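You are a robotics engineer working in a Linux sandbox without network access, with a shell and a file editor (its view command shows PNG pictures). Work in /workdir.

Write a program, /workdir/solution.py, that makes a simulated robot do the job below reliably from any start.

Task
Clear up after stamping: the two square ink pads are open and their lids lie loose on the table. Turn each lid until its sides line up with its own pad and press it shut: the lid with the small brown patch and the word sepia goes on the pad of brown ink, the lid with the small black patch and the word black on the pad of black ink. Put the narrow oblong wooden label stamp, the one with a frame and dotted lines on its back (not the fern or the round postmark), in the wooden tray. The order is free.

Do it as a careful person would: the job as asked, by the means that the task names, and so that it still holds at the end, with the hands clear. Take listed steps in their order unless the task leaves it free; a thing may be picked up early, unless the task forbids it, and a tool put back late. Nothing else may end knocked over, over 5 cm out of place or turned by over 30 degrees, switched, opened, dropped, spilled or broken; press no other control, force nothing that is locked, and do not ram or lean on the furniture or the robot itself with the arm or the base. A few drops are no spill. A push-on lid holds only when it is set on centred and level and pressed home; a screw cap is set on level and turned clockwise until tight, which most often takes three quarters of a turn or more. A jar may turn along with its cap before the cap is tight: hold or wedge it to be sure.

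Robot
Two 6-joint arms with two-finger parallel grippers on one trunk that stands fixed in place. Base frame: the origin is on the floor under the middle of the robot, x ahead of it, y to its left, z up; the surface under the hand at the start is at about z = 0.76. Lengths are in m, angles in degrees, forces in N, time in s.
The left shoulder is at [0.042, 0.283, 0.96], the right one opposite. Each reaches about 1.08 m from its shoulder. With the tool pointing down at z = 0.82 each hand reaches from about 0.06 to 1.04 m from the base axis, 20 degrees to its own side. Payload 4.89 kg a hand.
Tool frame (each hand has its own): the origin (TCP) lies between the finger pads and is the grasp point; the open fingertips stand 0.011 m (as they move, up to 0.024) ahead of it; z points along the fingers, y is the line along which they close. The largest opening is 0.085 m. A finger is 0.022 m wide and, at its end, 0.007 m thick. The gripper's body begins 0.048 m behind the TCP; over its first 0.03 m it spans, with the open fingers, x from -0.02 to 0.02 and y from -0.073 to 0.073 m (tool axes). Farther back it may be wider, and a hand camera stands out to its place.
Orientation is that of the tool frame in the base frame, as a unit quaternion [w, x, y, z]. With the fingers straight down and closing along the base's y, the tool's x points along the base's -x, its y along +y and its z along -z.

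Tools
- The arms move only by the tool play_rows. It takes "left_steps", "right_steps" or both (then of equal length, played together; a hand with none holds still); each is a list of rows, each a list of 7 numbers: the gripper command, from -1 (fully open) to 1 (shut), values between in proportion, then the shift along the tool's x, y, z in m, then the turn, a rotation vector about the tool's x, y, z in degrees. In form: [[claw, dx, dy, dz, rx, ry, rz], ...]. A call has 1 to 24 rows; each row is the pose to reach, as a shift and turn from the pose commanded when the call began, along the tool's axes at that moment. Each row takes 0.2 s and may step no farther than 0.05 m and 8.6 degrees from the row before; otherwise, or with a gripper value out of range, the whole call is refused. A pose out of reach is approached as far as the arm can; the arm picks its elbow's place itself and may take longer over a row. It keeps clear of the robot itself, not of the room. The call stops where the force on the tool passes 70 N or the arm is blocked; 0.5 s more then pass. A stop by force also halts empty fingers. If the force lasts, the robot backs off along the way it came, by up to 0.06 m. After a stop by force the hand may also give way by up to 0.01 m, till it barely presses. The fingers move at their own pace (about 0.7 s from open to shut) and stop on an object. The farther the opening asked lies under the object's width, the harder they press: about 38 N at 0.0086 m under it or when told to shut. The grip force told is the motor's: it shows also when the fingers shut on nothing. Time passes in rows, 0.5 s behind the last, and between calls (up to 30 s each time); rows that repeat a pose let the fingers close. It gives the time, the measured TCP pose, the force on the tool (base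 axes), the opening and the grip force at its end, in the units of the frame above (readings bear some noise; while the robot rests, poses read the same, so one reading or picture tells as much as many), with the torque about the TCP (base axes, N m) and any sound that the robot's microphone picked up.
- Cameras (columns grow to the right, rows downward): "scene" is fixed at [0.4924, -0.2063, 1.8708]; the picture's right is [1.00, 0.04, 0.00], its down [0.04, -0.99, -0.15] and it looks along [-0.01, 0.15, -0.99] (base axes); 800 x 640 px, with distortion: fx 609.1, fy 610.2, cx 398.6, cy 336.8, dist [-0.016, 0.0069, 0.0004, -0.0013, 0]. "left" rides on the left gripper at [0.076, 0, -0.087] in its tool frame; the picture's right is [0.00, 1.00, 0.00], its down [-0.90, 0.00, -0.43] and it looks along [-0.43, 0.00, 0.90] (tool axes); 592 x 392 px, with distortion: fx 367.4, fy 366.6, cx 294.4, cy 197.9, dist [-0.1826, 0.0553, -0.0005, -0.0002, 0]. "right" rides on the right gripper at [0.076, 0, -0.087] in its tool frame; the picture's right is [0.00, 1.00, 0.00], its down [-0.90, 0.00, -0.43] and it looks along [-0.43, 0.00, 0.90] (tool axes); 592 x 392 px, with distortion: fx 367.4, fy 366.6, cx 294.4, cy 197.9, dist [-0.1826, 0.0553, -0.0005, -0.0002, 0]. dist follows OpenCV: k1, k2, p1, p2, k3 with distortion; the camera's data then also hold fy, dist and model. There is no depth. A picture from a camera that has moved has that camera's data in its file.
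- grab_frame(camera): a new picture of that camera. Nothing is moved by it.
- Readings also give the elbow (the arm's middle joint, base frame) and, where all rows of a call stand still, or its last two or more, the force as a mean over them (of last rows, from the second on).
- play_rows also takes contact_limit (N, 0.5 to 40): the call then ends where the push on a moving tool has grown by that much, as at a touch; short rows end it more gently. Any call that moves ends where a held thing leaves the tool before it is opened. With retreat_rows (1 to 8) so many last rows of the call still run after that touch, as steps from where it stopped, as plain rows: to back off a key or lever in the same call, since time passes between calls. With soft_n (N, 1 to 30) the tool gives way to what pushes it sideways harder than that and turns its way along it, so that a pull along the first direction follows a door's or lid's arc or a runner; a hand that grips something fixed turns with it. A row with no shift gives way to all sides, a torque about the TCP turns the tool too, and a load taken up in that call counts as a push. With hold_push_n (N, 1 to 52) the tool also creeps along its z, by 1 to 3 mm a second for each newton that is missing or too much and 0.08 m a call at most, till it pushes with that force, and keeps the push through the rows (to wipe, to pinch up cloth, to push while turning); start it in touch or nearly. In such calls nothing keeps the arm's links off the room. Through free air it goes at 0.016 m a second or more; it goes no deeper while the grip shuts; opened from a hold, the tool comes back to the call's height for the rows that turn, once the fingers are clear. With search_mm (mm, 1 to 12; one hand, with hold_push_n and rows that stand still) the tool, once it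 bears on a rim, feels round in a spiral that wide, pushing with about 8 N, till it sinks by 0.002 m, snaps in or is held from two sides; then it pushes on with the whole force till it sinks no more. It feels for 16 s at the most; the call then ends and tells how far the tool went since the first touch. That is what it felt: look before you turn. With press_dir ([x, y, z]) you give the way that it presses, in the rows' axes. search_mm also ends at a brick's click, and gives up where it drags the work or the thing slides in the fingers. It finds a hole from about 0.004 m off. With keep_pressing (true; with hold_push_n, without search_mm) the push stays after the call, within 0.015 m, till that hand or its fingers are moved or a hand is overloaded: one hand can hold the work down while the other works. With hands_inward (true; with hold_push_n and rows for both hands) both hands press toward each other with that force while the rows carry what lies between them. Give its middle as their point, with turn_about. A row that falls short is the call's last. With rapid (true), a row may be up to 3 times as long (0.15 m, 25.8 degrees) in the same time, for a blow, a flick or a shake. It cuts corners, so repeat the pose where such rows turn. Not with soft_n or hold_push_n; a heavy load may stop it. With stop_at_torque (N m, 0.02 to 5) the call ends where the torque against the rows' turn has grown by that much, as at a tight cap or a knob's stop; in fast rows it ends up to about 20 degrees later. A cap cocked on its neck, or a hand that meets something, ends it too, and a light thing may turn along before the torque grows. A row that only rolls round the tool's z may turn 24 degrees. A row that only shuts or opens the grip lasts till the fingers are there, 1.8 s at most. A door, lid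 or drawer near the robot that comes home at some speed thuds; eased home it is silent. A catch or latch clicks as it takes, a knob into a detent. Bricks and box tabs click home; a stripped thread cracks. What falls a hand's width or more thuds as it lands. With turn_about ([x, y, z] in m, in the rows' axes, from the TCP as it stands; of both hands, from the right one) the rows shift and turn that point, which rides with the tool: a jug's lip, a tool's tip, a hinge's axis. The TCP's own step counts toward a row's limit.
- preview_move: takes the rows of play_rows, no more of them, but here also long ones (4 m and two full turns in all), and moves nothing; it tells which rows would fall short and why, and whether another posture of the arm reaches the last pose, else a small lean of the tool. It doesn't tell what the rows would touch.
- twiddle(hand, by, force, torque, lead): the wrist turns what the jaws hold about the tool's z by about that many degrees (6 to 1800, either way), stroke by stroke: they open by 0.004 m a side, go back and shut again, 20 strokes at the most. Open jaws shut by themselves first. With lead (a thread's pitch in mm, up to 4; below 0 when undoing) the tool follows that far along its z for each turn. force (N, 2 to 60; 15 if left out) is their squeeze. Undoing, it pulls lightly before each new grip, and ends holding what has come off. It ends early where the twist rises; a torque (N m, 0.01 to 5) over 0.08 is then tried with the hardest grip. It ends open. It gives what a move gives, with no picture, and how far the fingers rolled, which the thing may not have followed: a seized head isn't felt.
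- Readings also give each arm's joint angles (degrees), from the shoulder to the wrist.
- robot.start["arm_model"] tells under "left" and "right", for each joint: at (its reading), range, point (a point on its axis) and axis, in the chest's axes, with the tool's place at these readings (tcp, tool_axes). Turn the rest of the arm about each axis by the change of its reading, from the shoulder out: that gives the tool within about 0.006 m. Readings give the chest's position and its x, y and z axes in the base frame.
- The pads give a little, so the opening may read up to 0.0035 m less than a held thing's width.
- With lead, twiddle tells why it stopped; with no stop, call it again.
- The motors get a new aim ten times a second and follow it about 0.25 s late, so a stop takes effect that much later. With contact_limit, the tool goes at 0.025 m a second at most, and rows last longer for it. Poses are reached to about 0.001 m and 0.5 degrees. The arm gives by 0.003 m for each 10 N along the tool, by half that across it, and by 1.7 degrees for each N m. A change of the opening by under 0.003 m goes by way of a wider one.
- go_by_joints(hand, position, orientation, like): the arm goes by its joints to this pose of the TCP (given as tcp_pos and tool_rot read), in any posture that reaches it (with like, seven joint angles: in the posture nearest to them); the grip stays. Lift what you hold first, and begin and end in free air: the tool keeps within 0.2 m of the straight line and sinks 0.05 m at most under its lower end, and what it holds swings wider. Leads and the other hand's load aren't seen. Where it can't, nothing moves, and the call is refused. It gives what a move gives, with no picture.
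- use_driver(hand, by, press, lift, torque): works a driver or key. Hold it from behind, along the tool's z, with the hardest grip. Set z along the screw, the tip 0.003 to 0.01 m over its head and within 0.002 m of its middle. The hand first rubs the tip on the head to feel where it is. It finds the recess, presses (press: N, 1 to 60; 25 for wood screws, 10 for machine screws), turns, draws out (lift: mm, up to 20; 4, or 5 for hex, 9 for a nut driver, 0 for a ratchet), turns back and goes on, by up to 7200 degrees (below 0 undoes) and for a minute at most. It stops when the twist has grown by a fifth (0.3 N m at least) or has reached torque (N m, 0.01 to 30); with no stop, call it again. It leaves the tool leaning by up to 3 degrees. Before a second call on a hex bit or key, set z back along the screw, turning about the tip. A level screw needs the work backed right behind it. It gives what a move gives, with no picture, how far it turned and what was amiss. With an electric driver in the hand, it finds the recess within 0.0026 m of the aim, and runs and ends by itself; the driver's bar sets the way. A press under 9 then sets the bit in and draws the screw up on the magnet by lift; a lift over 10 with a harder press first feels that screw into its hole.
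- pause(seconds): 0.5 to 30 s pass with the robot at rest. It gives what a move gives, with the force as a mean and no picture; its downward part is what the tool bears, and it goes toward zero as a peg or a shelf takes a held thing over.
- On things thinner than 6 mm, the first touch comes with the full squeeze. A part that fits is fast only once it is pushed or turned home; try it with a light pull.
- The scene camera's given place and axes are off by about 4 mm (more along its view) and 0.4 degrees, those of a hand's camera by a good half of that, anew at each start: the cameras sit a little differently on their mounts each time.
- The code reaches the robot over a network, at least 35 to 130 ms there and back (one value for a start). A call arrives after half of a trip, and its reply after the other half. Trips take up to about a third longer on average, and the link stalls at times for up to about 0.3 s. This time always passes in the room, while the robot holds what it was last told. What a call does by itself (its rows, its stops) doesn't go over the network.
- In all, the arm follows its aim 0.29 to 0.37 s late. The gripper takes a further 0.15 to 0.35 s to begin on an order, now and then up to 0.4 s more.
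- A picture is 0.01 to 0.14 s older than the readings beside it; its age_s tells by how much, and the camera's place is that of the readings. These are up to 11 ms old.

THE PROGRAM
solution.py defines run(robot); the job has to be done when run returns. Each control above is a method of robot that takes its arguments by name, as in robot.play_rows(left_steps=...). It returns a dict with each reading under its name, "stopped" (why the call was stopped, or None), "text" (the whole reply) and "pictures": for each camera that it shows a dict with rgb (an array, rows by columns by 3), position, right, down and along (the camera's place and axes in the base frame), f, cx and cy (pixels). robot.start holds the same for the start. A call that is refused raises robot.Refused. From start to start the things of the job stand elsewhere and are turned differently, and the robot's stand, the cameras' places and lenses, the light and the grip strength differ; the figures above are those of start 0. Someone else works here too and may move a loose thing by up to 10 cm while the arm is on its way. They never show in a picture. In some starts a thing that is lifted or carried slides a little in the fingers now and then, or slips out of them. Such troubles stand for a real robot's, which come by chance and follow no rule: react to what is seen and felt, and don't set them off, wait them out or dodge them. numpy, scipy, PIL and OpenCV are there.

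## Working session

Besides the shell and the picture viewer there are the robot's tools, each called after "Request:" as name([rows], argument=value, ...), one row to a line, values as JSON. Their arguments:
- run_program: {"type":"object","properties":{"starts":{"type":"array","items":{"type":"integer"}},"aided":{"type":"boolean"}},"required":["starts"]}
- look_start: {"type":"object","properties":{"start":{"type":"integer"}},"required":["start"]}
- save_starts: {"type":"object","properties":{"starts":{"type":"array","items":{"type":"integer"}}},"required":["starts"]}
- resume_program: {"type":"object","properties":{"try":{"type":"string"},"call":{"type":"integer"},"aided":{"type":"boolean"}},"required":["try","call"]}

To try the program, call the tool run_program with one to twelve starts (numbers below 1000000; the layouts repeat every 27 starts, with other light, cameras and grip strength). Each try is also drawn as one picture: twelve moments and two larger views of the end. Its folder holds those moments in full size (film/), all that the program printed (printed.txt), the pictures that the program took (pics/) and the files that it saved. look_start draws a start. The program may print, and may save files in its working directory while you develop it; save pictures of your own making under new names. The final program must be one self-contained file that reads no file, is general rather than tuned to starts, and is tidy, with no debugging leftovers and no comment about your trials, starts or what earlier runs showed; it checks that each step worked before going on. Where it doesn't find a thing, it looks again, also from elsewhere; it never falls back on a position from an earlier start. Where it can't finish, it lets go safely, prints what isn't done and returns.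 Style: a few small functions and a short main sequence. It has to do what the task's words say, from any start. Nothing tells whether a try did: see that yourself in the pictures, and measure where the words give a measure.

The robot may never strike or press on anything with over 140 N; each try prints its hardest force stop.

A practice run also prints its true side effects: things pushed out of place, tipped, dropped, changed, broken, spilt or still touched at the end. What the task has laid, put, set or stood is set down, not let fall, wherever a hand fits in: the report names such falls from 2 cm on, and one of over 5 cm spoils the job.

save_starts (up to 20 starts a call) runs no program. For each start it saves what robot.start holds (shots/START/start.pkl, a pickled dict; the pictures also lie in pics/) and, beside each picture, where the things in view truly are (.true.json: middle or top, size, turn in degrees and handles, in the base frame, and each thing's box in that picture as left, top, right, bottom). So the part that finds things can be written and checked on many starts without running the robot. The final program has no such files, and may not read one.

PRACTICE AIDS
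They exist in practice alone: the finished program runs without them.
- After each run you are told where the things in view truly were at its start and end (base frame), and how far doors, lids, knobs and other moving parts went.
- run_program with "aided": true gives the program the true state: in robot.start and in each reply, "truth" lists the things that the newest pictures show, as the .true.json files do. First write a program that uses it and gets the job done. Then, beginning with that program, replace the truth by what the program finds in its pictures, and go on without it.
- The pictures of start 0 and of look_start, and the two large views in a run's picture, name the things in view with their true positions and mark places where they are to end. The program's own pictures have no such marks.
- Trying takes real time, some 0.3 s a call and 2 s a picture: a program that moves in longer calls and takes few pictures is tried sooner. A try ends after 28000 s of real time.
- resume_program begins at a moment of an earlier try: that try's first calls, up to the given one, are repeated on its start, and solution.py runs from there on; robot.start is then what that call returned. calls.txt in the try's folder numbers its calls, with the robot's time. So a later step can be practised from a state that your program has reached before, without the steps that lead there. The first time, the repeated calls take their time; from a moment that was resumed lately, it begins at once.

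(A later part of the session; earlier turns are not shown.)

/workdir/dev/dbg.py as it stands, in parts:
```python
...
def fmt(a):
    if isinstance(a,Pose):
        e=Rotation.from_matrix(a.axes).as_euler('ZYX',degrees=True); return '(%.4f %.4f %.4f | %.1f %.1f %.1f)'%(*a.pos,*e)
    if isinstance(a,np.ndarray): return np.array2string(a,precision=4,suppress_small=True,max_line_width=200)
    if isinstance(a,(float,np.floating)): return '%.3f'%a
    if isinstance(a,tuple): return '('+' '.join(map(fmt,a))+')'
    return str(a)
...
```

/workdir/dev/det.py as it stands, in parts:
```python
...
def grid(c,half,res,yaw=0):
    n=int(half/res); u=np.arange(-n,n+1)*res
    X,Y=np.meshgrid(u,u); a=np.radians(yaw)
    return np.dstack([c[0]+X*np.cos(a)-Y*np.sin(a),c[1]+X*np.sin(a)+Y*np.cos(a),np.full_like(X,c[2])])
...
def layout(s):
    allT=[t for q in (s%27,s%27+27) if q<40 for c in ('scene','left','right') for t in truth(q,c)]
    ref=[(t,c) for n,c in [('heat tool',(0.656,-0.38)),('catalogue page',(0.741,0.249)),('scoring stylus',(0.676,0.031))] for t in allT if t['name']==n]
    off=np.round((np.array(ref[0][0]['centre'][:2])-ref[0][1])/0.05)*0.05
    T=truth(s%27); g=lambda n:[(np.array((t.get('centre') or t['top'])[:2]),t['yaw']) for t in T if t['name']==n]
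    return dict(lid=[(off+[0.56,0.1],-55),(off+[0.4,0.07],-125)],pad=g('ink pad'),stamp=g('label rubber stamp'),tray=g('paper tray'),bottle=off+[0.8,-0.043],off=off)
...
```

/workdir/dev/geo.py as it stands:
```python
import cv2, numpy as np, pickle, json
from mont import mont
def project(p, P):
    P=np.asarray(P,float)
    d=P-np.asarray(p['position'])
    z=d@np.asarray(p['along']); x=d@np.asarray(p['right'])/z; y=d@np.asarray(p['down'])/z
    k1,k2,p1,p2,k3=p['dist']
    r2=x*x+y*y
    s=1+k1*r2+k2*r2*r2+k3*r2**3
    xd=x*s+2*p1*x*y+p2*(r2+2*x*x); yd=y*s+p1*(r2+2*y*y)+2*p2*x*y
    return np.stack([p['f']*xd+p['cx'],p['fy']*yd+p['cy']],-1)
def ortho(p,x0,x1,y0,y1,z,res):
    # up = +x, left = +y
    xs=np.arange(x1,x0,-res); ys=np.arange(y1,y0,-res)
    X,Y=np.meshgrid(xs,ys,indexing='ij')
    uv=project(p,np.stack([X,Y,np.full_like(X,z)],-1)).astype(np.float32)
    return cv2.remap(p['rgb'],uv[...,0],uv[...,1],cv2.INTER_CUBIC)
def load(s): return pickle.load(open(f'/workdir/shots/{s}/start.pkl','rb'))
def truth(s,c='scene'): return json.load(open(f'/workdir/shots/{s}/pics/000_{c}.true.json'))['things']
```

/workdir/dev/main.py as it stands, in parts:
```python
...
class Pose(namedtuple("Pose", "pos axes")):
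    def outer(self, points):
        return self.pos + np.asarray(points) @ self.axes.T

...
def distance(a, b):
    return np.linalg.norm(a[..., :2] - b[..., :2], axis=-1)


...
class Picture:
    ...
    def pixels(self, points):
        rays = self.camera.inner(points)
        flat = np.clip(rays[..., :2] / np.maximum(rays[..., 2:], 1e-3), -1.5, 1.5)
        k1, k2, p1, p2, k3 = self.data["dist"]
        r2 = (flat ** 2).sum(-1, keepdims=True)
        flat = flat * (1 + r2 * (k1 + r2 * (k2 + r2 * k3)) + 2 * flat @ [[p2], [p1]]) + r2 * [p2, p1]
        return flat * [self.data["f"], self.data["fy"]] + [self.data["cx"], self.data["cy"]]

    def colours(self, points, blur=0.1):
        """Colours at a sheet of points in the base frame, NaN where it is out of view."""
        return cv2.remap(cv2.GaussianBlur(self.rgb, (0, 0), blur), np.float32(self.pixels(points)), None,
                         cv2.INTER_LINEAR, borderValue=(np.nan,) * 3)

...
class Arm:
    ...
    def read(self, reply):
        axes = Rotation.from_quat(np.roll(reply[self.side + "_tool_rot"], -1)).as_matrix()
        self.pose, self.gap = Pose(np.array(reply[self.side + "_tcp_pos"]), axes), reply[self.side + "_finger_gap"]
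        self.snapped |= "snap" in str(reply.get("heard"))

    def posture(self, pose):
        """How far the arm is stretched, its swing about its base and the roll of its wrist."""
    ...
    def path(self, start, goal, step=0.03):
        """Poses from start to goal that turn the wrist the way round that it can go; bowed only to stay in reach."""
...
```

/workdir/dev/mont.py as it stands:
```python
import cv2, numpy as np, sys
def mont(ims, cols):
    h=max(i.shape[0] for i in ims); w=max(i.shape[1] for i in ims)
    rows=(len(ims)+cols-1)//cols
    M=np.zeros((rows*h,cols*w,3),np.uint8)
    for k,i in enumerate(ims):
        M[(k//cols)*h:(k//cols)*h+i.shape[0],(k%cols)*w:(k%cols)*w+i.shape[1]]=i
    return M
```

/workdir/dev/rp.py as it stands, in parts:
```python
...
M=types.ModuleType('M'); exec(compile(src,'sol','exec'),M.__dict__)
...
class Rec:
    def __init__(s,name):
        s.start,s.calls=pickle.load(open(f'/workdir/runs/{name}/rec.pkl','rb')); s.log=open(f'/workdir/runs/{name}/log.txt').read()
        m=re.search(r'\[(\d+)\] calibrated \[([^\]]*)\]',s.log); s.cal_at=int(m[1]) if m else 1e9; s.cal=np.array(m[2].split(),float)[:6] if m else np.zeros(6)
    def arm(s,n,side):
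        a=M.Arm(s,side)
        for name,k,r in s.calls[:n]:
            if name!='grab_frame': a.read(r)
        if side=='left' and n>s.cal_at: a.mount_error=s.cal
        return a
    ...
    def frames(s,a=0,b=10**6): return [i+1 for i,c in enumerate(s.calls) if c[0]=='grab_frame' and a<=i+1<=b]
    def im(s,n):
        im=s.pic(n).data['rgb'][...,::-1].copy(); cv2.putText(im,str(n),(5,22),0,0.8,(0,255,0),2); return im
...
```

```bash
cd /workdir/dev; grep -E "view|patch|tumbled|TROUBLE|plan|confirm|reply|gripped|set down|carry|abandon" ../runs/019_start99/log.txt | cut -c1-190; echo; grep -E "view|patch|tumbled|TROUBLE|plan|confirm|reply|gripped|set down|carry|abandon" ../runs/019_start81/log.txt | cut -c1-190 | tail -28
```

```text
[32] plan 42 (-5 0 0.011 0.031)
[36] confirm 0.722 (0.2158 0.1226 0.7880 | 96.0 0.0 0.0)
[39] gripped 0.034 [-0.0014  0.0002  0.0001]
[39] carry 0.855 2
[45] reply stopped in row 12 (right hand): the force on the tool changed by as mu None
[45] set down [ 0.0022 -0.0005  0.0005]
[69] reply stopped in row 10 (right hand): the force on the tool changed by as mu None
[74] view side [([0.378, -0.384, 0.781], 8.0, 90)]
[79] patch [ 0.3749 -0.3708  0.79  ] 0.048 0.004 -171.594
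[79] patch [ 0.5378 -0.3688  0.79  ] 0.026 0.010 178.205
[81] patch [ 0.3741 -0.3711  0.79  ] 0.049 0.009 -171.873
[81] patch [ 0.5373 -0.3695  0.79  ] 0.026 0.011 170.162
[83] patch [ 0.3738 -0.3704  0.79  ] 0.046 0.004 -171.982
[83] patch [ 0.5334 -0.3698  0.79  ] 0.041 0.009 -178.598
[83] tumbled [0.056 0.025 0.034] (0.3758 -0.3836 0.7900 | 8.4 0.0 0.0)
[91] plan 24 (10 0 0.021 0.037)
[98] gripped 0.056 [ 0.001  -0.0006 -0.0021]
[98] carry 0.855 2
[103] reply stopped in row 13 (right hand): the force on the tool changed by as mu None
[103] set down [ 0.0008  0.0008 -0.0041]
[106] reply stopped in row 7 (right hand): the force on the tool passed its limit  None
[106] TROUBLE the arm was stopped: stopped in row 7 (right hand): the force on the tool passed its limit at 70 N (the readings are from after the stop); the commanded pose is now the measure
[107] reply stopped in row 2 (right hand): the arm was blocked; the commanded pose None
[107] TROUBLE the arm was stopped: stopped in row 2 (right hand): the arm was blocked; the commanded pose is now the measured one
[121] plan 42 (-5 0 0.020 0.033)
[125] confirm 0.740 (0.3860 -0.3719 0.7910 | 99.0 0.0 0.0)
[128] gripped 0.034 [ 0.0015  0.0007 -0.0002]
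[128] carry 0.855 2
[134] reply stopped in row 13 (right hand): the force on the tool changed by as mu None
[134] set down [ 0.0001  0.     -0.0045]
[158] reply stopped in row 11 (right hand): the force on the tool changed by as mu None
[170] reply stopped in row 10 (right hand): the force on the tool changed by as mu None
[175] view back [([0.298, -0.08, 0.772], 99.0, 180)]
[180] patch [ 0.2994 -0.0776  0.79  ] 0.052 0.029 99.077
[182] patch [ 0.2994 -0.0778  0.79  ] 0.052 0.030 99.203
[184] patch [ 0.2986 -0.0779  0.79  ] 0.052 0.029 99.133
[184] tumbled [0.056 0.034 0.025] (0.2990 -0.0779 0.7900 | -80.9 0.0 0.0)
[202] plan 6 (25 -0.200 0.007 0.035)
[209] gripped 0.056 [ 0.001  -0.0014  0.001 ]
[209] carry 0.855 2
[214] reply stopped in row 12 (right hand): the force on the tool changed by as mu None
[214] set down [-0.0018 -0.0005 -0.0009]
[218] TROUBLE the stamp still lies on its side
[223] patch [ 0.3756 -0.3897  0.79  ] 0.047 0.003 -170.872
[223] patch [ 0.5348 -0.3694  0.79  ] 0.020 0.008 178.093
[225] patch [ 0.3752 -0.392   0.79  ] 0.045 0.003 -171.005
[225] patch [ 0.5372 -0.3708  0.79  ] 0.027 0.011 173.776
[227] patch [ 0.3752 -0.3906  0.79  ] 0.049 0.007 -170.734
[227] tumbled [0.056 0.025 0.034] (0.3731 -0.3785 0.7900 | -170.9 0.0 0.0)
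[235] plan 24 (10 0 0.022 0.042)
[241] gripped 0.056 [-0.0005  0.0016  0.0005]
[241] carry 0.855 2
[246] reply stopped in row 12 (right hand): the force on the tool changed by as mu None
[246] set down [ 0.0002  0.0011 -0.0003]
[249] reply stopped in row 7 (right hand): the arm was blocked; the commanded pose None
[249] TROUBLE the arm was stopped: stopped in row 7 (right hand): the arm was blocked; the commanded pose is now the measured one
[263] plan 42 (-5 0 0.039 0.030)
[268] confirm 0.611 (0.3898 -0.3716 0.7940 | 99.0 0.0 0.0)
[271] gripped 0.056 [-0.0003  0.0002  0.0011]
[271] carry 0.855 2
[277] reply stopped in row 13 (right hand): the force on the tool changed by as mu None
[277] set down [ 0.0006  0.0001 -0.0067]
[300] reply stopped in row 10 (right hand): the force on the tool changed by as mu None
[305] view end [([0.376, -0.378, 0.792], 99.0, 90)]
[310] patch [ 0.5367 -0.3685  0.79  ] 0.023 0.009 -176.620
[310] patch [ 0.3717 -0.3647  0.79  ] 0.028 0.004 -170.724
[312] patch [ 0.3716 -0.3678  0.79  ] 0.029 0.013 -171.792
[312] patch [ 0.5371 -0.3701  0.79  ] 0.026 0.012 173.654
[314] patch [ 0.5341 -0.3689  0.79  ] 0.019 0.007 -173.477
[314] patch [ 0.3708 -0.3612  0.79  ] 0.026 0.004 -170.766
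[314] tumbled [0.034 0.025 0.056] (0.3733 -0.3773 0.7900 | 9.3 0.0 0.0)
[322] plan 24 (10 0 0.043 0.037)
[328] gripped 0.034 [0.0001 0.0004 0.0018]
[328] carry 0.868 2
[334] reply stopped in row 12 (right hand): the force on the tool changed by as mu None
[334] set down [-0.0002  0.0013 -0.0029]
[356] reply stopped in row 11 (right hand): the force on the tool changed by as mu None
[360] view rim 90 0.012 [([0.465, -0.363, 0.785], 2.0, 38)]
[365] patch [ 0.537  -0.3679  0.79  ] 0.032 0.009 -177.414
[367] patch [ 0.5374 -0.3668  0.79  ] 0.023 0.008 -175.088
[369] patch [ 0.5376 -0.3664  0.79  ] 0.023 0.006 -176.594
[369] tumbled [0.034 0.025 0.056] (0.5381 -0.3796 0.7900 | 2.6 0.0 0.0)
[370] reply stopped in row 6 (right hand): the force on the tool passed its limit  None
[370] TROUBLE the arm was stopped: stopped in row 6 (right hand): the force on the tool passed its limit at 104 N (the readings are from after the stop); the commanded pose is now the measur
[375] patch [ 0.5382 -0.3673  0.79  ] 0.024 0.010 -178.191
[377] patch [ 0.5366 -0.3666  0.79  ] 0.023 0.008 -175.562
[379] patch [ 0.5356 -0.3666  0.79  ] 0.026 0.006 -174.880
[379] tumbled [0.034 0.025 0.056] (0.5365 -0.3796 0.7900 | 1.8 0.0 0.0)
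[380] reply stopped in row 4 (right hand): the force on the tool passed its limit  None
[380] TROUBLE the arm was stopped: stopped in row 4 (right hand): the force on the tool passed its limit at 70 N (the readings are from after the stop); the commanded pose is now the measure
[385] patch [ 0.5312 -0.3677  0.79  ] 0.045 0.008 -176.902
[387] patch [ 0.5366 -0.3666  0.79  ] 0.023 0.008 -176.589
[389] patch [ 0.536  -0.3669  0.79  ] 0.023 0.006 -175.998
[389] tumbled [0.034 0.025 0.056] (0.5370 -0.3797 0.7900 | 3.1 0.0 0.0)
[390] reply stopped in row 5 (right hand): the force on the tool passed its limit  None
[390] TROUBLE the arm was stopped: stopped in row 5 (right hand): the force on the tool passed its limit at 80 N (the readings are from after the stop); the commanded pose is now the measure

[72] view back [([0.3, -0.08, 0.772], 36.0, 180)]
[77] patch [ 0.299  -0.0777  0.79  ] 0.051 0.030 -144.588
[79] patch [ 0.2986 -0.0774  0.79  ] 0.050 0.029 -144.282
[81] patch [ 0.2997 -0.0785  0.79  ] 0.050 0.030 -144.714
[81] tumbled [0.056 0.034 0.025] (0.2992 -0.0780 0.7900 | -144.6 0.0 0.0)
[97] plan 3 (25 0.200 0.006 0.028)
[104] gripped 0.056 [ 0.0002 -0.0003 -0.0002]
[104] carry 0.855 2
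[109] reply stopped in row 11 (right hand): the force on the tool changed by as mu None
[109] set down [-0.0001 -0.0012  0.0069]
[113] TROUBLE the stamp still lies on its side
[118] patch [ 0.3692 -0.3362  0.79  ] 0.046 0.003 -143.730
[120] patch [ 0.3703 -0.3363  0.79  ] 0.042 0.003 -143.837
[122] patch [ 0.37   -0.3361  0.79  ] 0.048 0.007 -143.562
[122] tumbled [0.034 0.025 0.056] (0.3625 -0.3257 0.7900 | -143.7 0.0 0.0)
[130] plan 24 (10 0 0.044 0.039)
[136] gripped 0.020 [-0.0003  0.     -0.0003]
[137] abandon the fingers missed the label stamp
[140] TROUBLE the fingers missed the label stamp
[145] patch [ 0.3677 -0.3368  0.79  ] 0.044 0.003 -143.916
[147] patch [ 0.3681 -0.337   0.79  ] 0.043 0.003 -143.846
[149] patch [ 0.3681 -0.3371  0.79  ] 0.048 0.007 -143.835
[149] patch [ 0.2371 -0.2463  0.79  ] 0.018 0.005 -138.316
[149] tumbled [0.034 0.025 0.056] (0.3604 -0.3266 0.7900 | -143.9 0.0 0.0)
[157] plan 24 (10 0 0.042 0.032)
[163] gripped 0.020 [0.001  0.0002 0.0005]
[164] abandon the fingers missed the label stamp
[167] TROUBLE the fingers missed the label stamp
```

```bash
cd /workdir/dev; cat > t19.py <<'E'
from rp import *
R=Rec('019_start99')
for n in list(range(101,109))+list(range(245,251))+list(range(364,372)):
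    name,k,r=R.calls[n-1]
    if name!='play_rows': print(n,name); continue
    a=R.arm(n,'right'); print(n,len(k['right_steps']),M.fmt(a.pose),'wrist',a.pose.outer(M.WRIST),'post',np.round(a.posture(a.pose),2),'F',r['right_ft_force'],'elbow',r['right_elbow'],str(r['stopped'])[:160] if r['stopped'] else '')
E
python t19.py
```

```text
101 22 (0.3966 -0.3720 0.8530 | -171.0 -40.0 -179.6) wrist [ 0.55   -0.346   1.0383] post [ 0.42 -7.11 12.5 ] F [0.2, 0.5, 0.9] elbow [0.174, -0.4291, 1.367] 
102 2 (0.3857 -0.3751 0.8404 | -171.2 -39.9 179.8) wrist [ 0.5391 -0.3519  1.0261] post [ 0.41 -7.99 13.07] F [0.1, -0.3, 0.1] elbow [0.1701, -0.4295, 1.3699] 
103 13 (0.3865 -0.3734 0.7961 | -170.7 -39.8 179.9) wrist [ 0.5393 -0.3487  0.9821] post [ 0.4  -7.59 13.13] F [0.9, 0.3, 1.4] elbow [0.2137, -0.4325, 1.3572] stopped in row 13 (right hand): the force on the tool changed by as much as was asked; the commanded pose now lies on the row's line, as far along as the tool g
104 2 (0.3865 -0.3734 0.7961 | -170.7 -39.8 179.9) wrist [ 0.5393 -0.3487  0.9821] post [ 0.4  -7.59 13.13] F [0.8, -0.9, -0.2] elbow [0.2137, -0.4325, 1.3572] 
105 3 (0.3869 -0.3722 0.8365 | -170.7 -39.8 179.9) wrist [ 0.5397 -0.3475  1.0225] post [ 0.41 -7.44 13.01] F [0.2, 0.5, 0.2] elbow [0.1769, -0.4281, 1.3679] 
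106 8 (0.4702 -0.3566 0.9421 | -170.0 -40.4 179.5) wrist [ 0.6249 -0.3315  1.1265] post [ 0.53 -4.65 11.22] F [-1.2, 1.3, -0.4] elbow [0.1902, -0.4252, 1.365] stopped in row 7 (right hand): the force on the tool passed its limit at 70 N (the readings are from after the stop); the commanded pose is now the measured one
107 6 (0.4664 -0.3573 0.9441 | -170.4 -40.2 179.5) wrist [ 0.6208 -0.3332  1.1289] post [ 0.53 -4.86 11.1 ] F [-0.1, -0.4, -0.3] elbow [0.1827, -0.4235, 1.3683] stopped in row 2 (right hand): the arm was blocked; the commanded pose is now the measured one
108 6 (0.3985 -0.3762 1.0500 | -179.7 -20.1 179.8) wrist [ 0.4819 -0.3765  1.2772] post [  0.47 -12.54  12.04] F [0.6, -0.5, -0.8] elbow [-0.0175, -0.3978, 1.38] 
245 2 (0.3850 -0.3755 0.8405 | -170.6 -40.0 179.8) wrist [ 0.5386 -0.3512  1.0259] post [ 0.41 -7.91 13.39] F [-0.4, -1.3, -1.0] elbow [0.1728, -0.429, 1.3706] 
246 13 (0.3859 -0.3731 0.7999 | -170.6 -40.0 179.8) wrist [ 0.5395 -0.3488  0.9853] post [ 0.4  -7.6  13.15] F [0.3, -0.2, -0.3] elbow [0.2069, -0.4347, 1.3535] stopped in row 12 (right hand): the force on the tool changed by as much as was asked; the commanded pose now lies on the row's line, as far along as the tool g
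247 2 (0.3864 -0.3733 0.8001 | -170.6 -39.9 179.8) wrist [ 0.5396 -0.349   0.9858] post [ 0.4  -7.63 13.18] F [0.5, 0.2, -0.4] elbow [0.2069, -0.4347, 1.3535] 
248 3 (0.3883 -0.3725 0.8389 | -170.6 -39.9 179.8) wrist [ 0.5415 -0.3482  1.0246] post [ 0.41 -7.5  13.08] F [0.1, 0.0, -0.6] elbow [0.1773, -0.4283, 1.3681] 
249 8 (0.4638 -0.3608 0.9394 | -170.6 -39.8 179.9) wrist [ 0.6166 -0.3359  1.1254] post [ 0.52 -5.18 11.33] F [0.8, 0.1, 0.3] elbow [0.1827, -0.4232, 1.3672] stopped in row 7 (right hand): the arm was blocked; the commanded pose is now the measured one
250 6 (0.3995 -0.3782 1.0513 | -179.9 -19.9 179.9) wrist [ 0.482  -0.3786  1.2788] post [  0.47 -12.83  12.22] F [0.3, 0.9, 0.7] elbow [-0.0159, -0.3948, 1.3795] 
364 grab_frame
365 grab_frame
366 5 (0.5222 -0.3311 1.0435 | 60.0 -20.3 180.0) wrist [ 0.48   -0.4039  1.2704] post [   0.42  -16.41 -104.46] F [-0.4, 0.4, -1.1] elbow [-0.0106, -0.3921, 1.379] 
367 grab_frame
368 6 (0.5223 -0.4557 1.0422 | 60.1 -19.9 179.8) wrist [ 0.4803 -0.5268  1.2697] post [  0.44 -32.28 -87.56] F [0.3, -0.5, 0.2] elbow [0.0094, -0.3787, 1.3802] 
369 grab_frame
370 7 (0.5934 -0.4325 1.0822 | 66.3 -19.4 -178.3) wrist [ 0.5676 -0.5088  1.3104] post [  0.53 -25.01 -88.04] F [-4.0, -2.9, 1.8] elbow [0.0735, -0.4191, 1.3842] stopped in row 6 (right hand): the force on the tool passed its limit at 104 N (the readings are from after the stop); the commanded pose is now the measured on
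371 10 (0.3523 -0.3961 1.0528 | 45.5 -19.9 -180.0) wrist [ 0.2947 -0.4549  1.2804] post [  0.33 -42.89 -91.68] F [0.4, -0.4, 0.4] elbow [-0.1518, -0.2123, 1.2655] 
```

```bash
cd /workdir/dev; cat > t20.py <<'E'
from rp import *
import glob,json
R=Rec('019_start99')
seen={}
for n,(name,k,r) in enumerate(R.calls):
    T=r.get('truth'); T=T.get('things') if isinstance(T,dict) else T
    for t in T or []:
        if 'lamp' in t['name'] and t['name'] not in seen: seen[t['name']]=t; print(n,t)
names={}
for f in glob.glob('/workdir/shots/*/pics/*.true.json'):
    T=json.load(open(f)); T=T.get('things') if isinstance(T,dict) else T
    for t in T:
        names.setdefault(t['name'],(f,t))
for k,(f,t) in names.items():
    if 'lamp' in k or (t.get('size') and max(t['size'][2:])>0.06): print(k,f,t)
sc=[n for n in R.frames() if R.calls[n-1][1]['camera']=='scene']; print(sc)
cv2.imwrite('m0.png',np.hstack([R.im(sc[0]),R.im(sc[-1])]))
E
python t20.py
```

```text
368 {'name': 'task lamp key', 'centre': [0.82, -0.612, 0.783], 'handles': [[0.82, -0.612, 0.784]], 'moves': 'slides', 'axis': [0.0, 0.0, -1.0], 'now': -0.0, 'shut_open': [0.0, 0.002]}Traceback (most recent call last):
  File "/workdir/dev/t20.py", line 15, in <module>
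    if 'lamp' in k or (t.get('size') and max(t['size'][2:])>0.06): print(k,f,t)
                                         ~~~^^^^^^^^^^^^^^^
ValueError: max() iterable argument is empty
```

View /workdir/runs/019_start99/film.png

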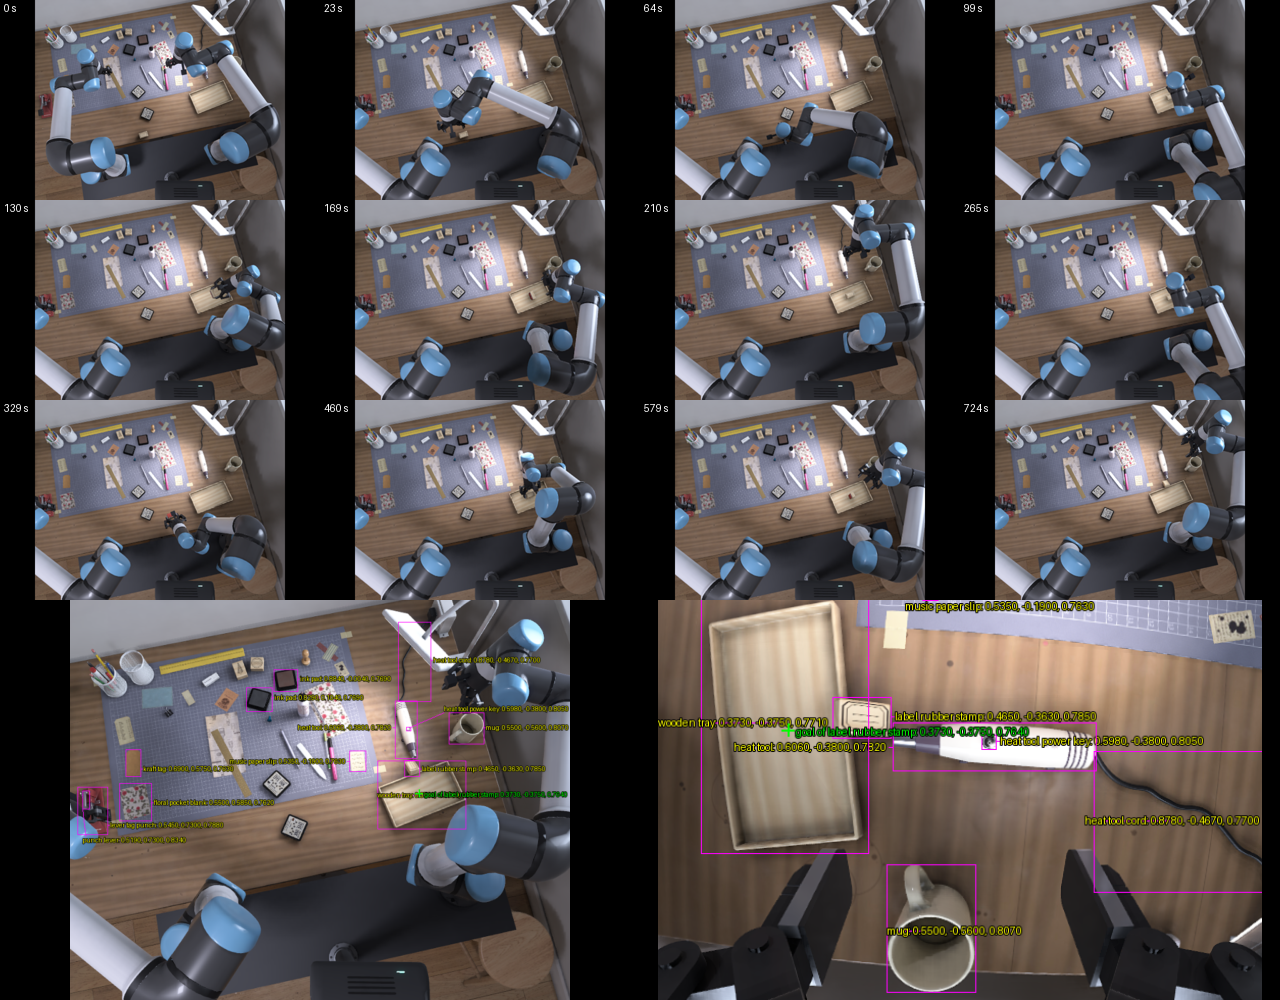

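```bash
cd /workdir/dev; cat > t20.py <<'E'
from rp import *
from det import layout
import glob,os
L={s:layout(s) for s in range(27)}
print([(s,L[s]['off'].round(2).tolist()) for s in range(27)])
print('tray',np.array([L[s]['tray'][0][0] for s in range(27) if L[s]['tray']]).round(2).tolist())
st=np.array([L[s]['stamp'][0][0] for s in range(27) if L[s]['stamp']]); print('stamp',st.min(0),st.max(0))
corners=np.array([list(itertools.product(*b.T)) for b in M.HAND]).reshape(-1,3)
rows=[]
for d in sorted(glob.glob('/workdir/runs/01[2356]_*')):
    if not os.path.exists(d+'/rec.pkl'): continue
    R=Rec(os.path.basename(d)); off=L[int(d.split('start')[-1])%27]['off']; a=M.Arm(R,'right'); best=(9,)
    tip=np.array([0.67,-0.40])+off
    p0=a.pose; d0=M.distance(p0.outer(corners),tip).min()
    for i,(name,k,r) in enumerate(R.calls):
        if name=='play_rows' and 'right_steps' in k:
            a.read(r); P=a.pose.outer(corners); P=P[(P[:,2]>1.05)]
            if len(P): best=min(best,(round(M.distance(P,tip).min(),3),i+1,a.pose.pos.round(2).tolist(),a.pose.outer(M.WRIST).round(2).tolist()))
    rows.append((best,os.path.basename(d),off.round(2).tolist(),round(d0,3)))
for r in sorted(rows)[:14]: print(r)
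ims=[]
for s in range(27):
    if tuple(L[s]['off'].round(2)) not in [o for o,_ in ims]:
        ims.append((tuple(L[s]['off'].round(2)),s))
print(ims)
out=[]
for o,s in ims:
    im=pickle.load(open(f'/workdir/shots/{s}/start.pkl','rb'))['pictures']['scene']['rgb'][300:,300:,::-1].copy(); cv2.putText(im,f'{s} {o[0]:.2f} {o[1]:.2f}',(5,22),0,0.7,(0,255,0),2); out.append(im)
cv2.imwrite('m0.png',mont(out,3))
E
python t20.py
```

```text
[(0, [0.0, 0.0]), (1, [0.0, 0.0]), (2, [-0.05, 0.05]), (3, [0.0, 0.05]), (4, [-0.05, 0.05]), (5, [-0.05, 0.0]), (6, [0.0, 0.0]), (7, [0.0, 0.1]), (8, [0.0, 0.05]), (9, [0.0, 0.1]), (10, [-0.05, 0.1]), (11, [-0.05, 0.0]), (12, [0.0, 0.0]), (13, [0.0, 0.0]), (14, [-0.05, 0.1]), (15, [0.0, 0.05]), (16, [0.0, 0.1]), (17, [-0.05, 0.15]), (18, [-0.05, 0.0]), (19, [-0.05, 0.05]), (20, [-0.05, 0.05]), (21, [0.0, 0.05]), (22, [-0.05, 0.05]), (23, [0.0, 0.05]), (24, [-0.05, 0.05]), (25, [0.0, 0.05]), (26, [0.0, 0.1])]
tray [[0.36, -0.32], [0.35, -0.37], [0.33, -0.48], [0.35, -0.36], [0.33, -0.46], [0.31, -0.37], [0.37, -0.16], [0.37, -0.3], [0.34, -0.35], [0.37, -0.31], [0.29, -0.33], [0.38, -0.32], [0.42, -0.44], [0.36, -0.23], [0.32, -0.26], [0.37, -0.28], [0.36, -0.19], [0.29, -0.26], [0.37, -0.38], [0.33, -0.14], [0.28, -0.31], [0.34, -0.35], [0.34, -0.45], [0.36, -0.34], [0.33, -0.17], [0.3, -0.28], [0.34, -0.32]]
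stamp [ 0.204 -0.263] [0.422 0.162]
((np.float64(0.037), 23, [0.48, -0.47, 1.11], [0.54, -0.41, 1.34]), '012_start12', [0.0, 0.0], np.float64(0.011))
((np.float64(0.05), 31, [0.42, -0.43, 1.11], [0.5, -0.43, 1.34]), '016_start99', [-0.05, 0.0], np.float64(0.174))
((np.float64(0.05), 59, [0.42, -0.44, 1.11], [0.5, -0.43, 1.34]), '013_start45', [-0.05, 0.0], np.float64(0.121))
((np.float64(0.05), 142, [0.43, -0.25, 1.05], [0.51, -0.25, 1.28]), '016_start76', [-0.05, 0.05], np.float64(0.017))
((np.float64(0.052), 36, [0.4, -0.37, 1.11], [0.48, -0.35, 1.34]), '012_start18', [-0.05, 0.0], np.float64(0.039))
((np.float64(0.053), 23, [0.48, -0.47, 1.11], [0.55, -0.43, 1.34]), '015_start66', [0.0, 0.0], np.float64(0.088))
((np.float64(0.07), 25, [0.39, -0.27, 1.11], [0.48, -0.27, 1.34]), '015_start76', [-0.05, 0.05], np.float64(0.017))
((np.float64(0.074), 141, [0.5, -0.38, 0.83], [0.52, -0.39, 1.07]), '013_start42', [0.0, 0.05], np.float64(0.069))
((np.float64(0.076), 23, [0.43, -0.34, 1.11], [0.5, -0.3, 1.34]), '012_start9', [0.0, 0.1], np.float64(0.12))
((np.float64(0.08), 4, [0.41, -0.35, 1.05], [0.49, -0.37, 1.28]), '016_start92', [-0.05, 0.0], np.float64(0.086))
((np.float64(0.082), 4, [0.41, -0.33, 1.05], [0.49, -0.35, 1.28]), '012_start11', [-0.05, 0.0], np.float64(0.11))
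((np.float64(0.092), 4, [0.41, -0.32, 1.05], [0.49, -0.34, 1.28]), '016_start90', [0.0, 0.1], np.float64(0.096))
((np.float64(0.097), 23, [0.36, -0.35, 1.11], [0.43, -0.31, 1.34]), '013_start56', [-0.05, 0.05], np.float64(0.036))
((np.float64(0.097), 46, [0.45, -0.42, 1.1], [0.45, -0.42, 1.34]), '012_start5', [-0.05, 0.0], np.float64(0.063))
[((np.float64(0.0), np.float64(0.0)), 0), ((np.float64(-0.05), np.float64(0.05)), 2), ((np.float64(0.0), np.float64(0.05)), 3), ((np.float64(-0.05), np.float64(0.0)), 5), ((np.float64(0.0), np.float64(0.1)), 7), ((np.float64(-0.05), np.float64(0.1)), 10), ((np.float64(-0.05), np.float64(0.15)), 17)]
```

View /workdir/dev/m0.png

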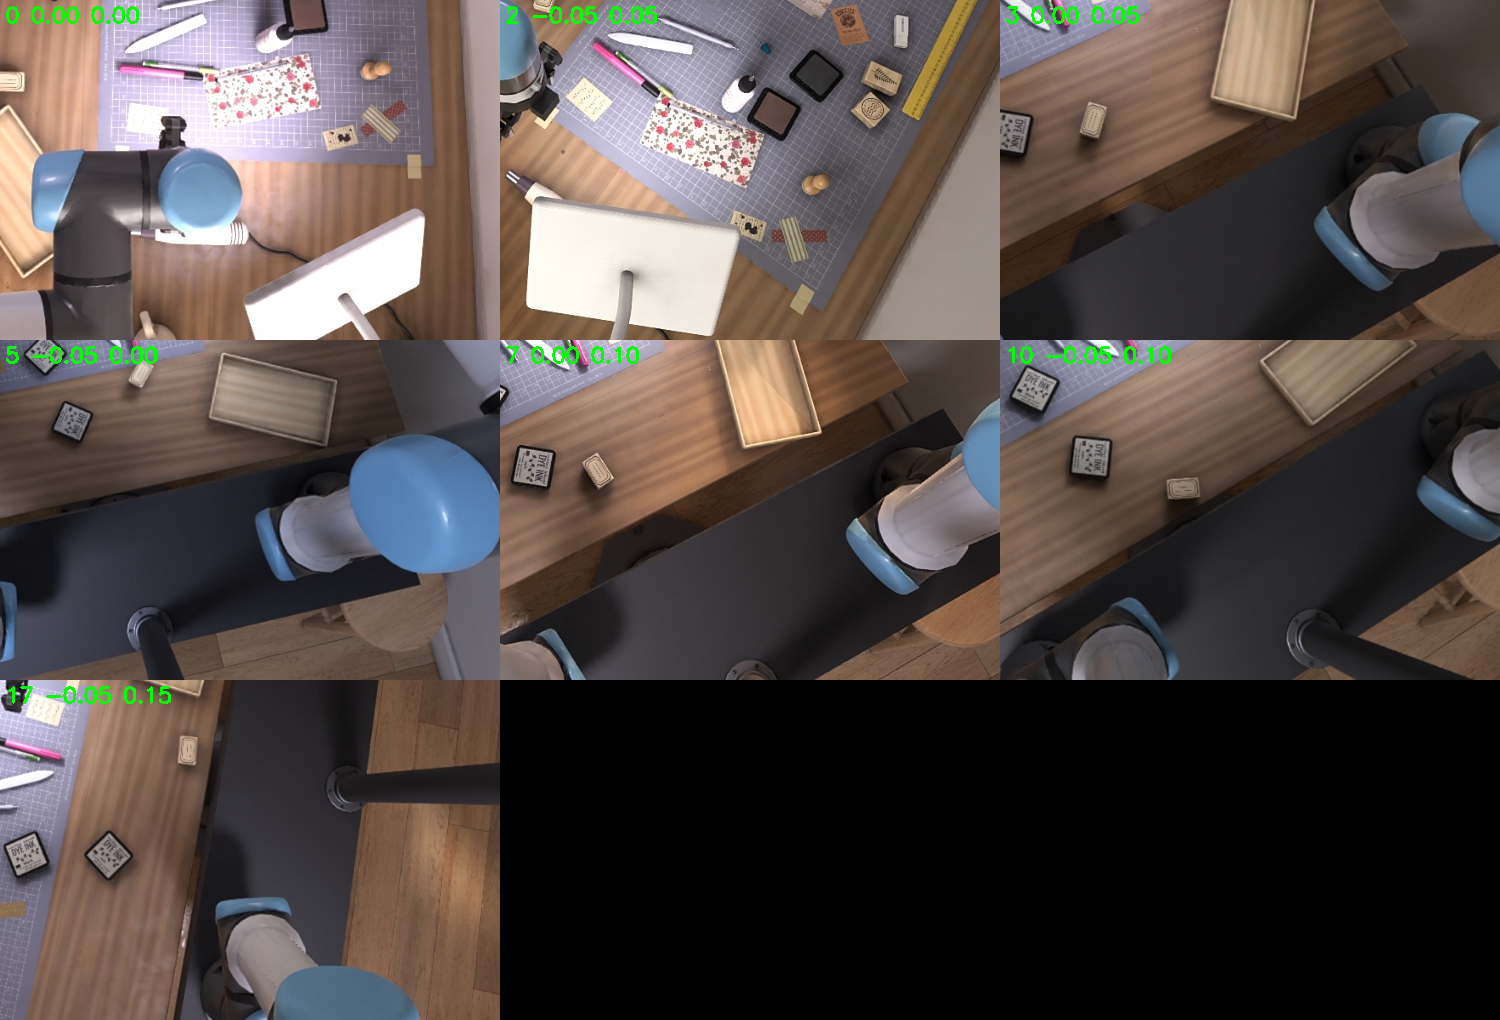

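```bash
cd /workdir/dev; cat > t21.py <<'E'
from rp import *
from det import layout
out=[]
for s in range(27):
    d=pickle.load(open(f'/workdir/shots/{s}/start.pkl','rb'))['pictures']['scene']; p=M.Picture(d); off=layout(s)['off']
    c=np.r_[np.array([0.78,-0.42])+off,1.15]; px=p.pixels(c)
    if 40<px[0]<760 and 40<px[1]<600:
        im=np.uint8(np.nan_to_num(p.colours(M.grid(M.Pose(c,M.LEVEL),0.2,0.0016))))[::-1,:,::-1].copy()
        for k in range(0,251,62): cv2.line(im,(k,0),(k,250),(0,200,0),1); cv2.line(im,(0,k),(250,k),(0,200,0),1)
        cv2.putText(im,f'{s} '+str((p.camera.pos[:2]-off).round(2)),(3,14),0,0.45,(0,0,255),1); out.append(im)
print(len(out)); cv2.imwrite('m0.png',mont(out[:15],5))
from scipy.optimize import least_squares
P={s:(M.Picture(pickle.load(open(f'/workdir/shots/{s}/start.pkl','rb'))['pictures']['scene']),np.r_[layout(s)['off'],0]) for s in (0,2)}
for obs in ({0:(545,595),2:(335,498)},{0:(720,510),2:(538,528)},{0:(725,590),2:(515,635)}):
    r=least_squares(lambda x:np.concatenate([P[s][0].pixels(x+P[s][1])-o for s,o in obs.items()]),[0.7,-0.4,1.1]); print(r.x,r.fun)
E
python t21.py
```

```text
14
[ 0.663 -0.391  1.133] [-4.25   5.06   6.386 -1.704]
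[ 0.867 -0.286  1.143] [-2.966  3.677  4.262 -1.532]
[ 0.922 -0.394  1.046] [-1.135  1.389  1.579 -0.52 ]
```

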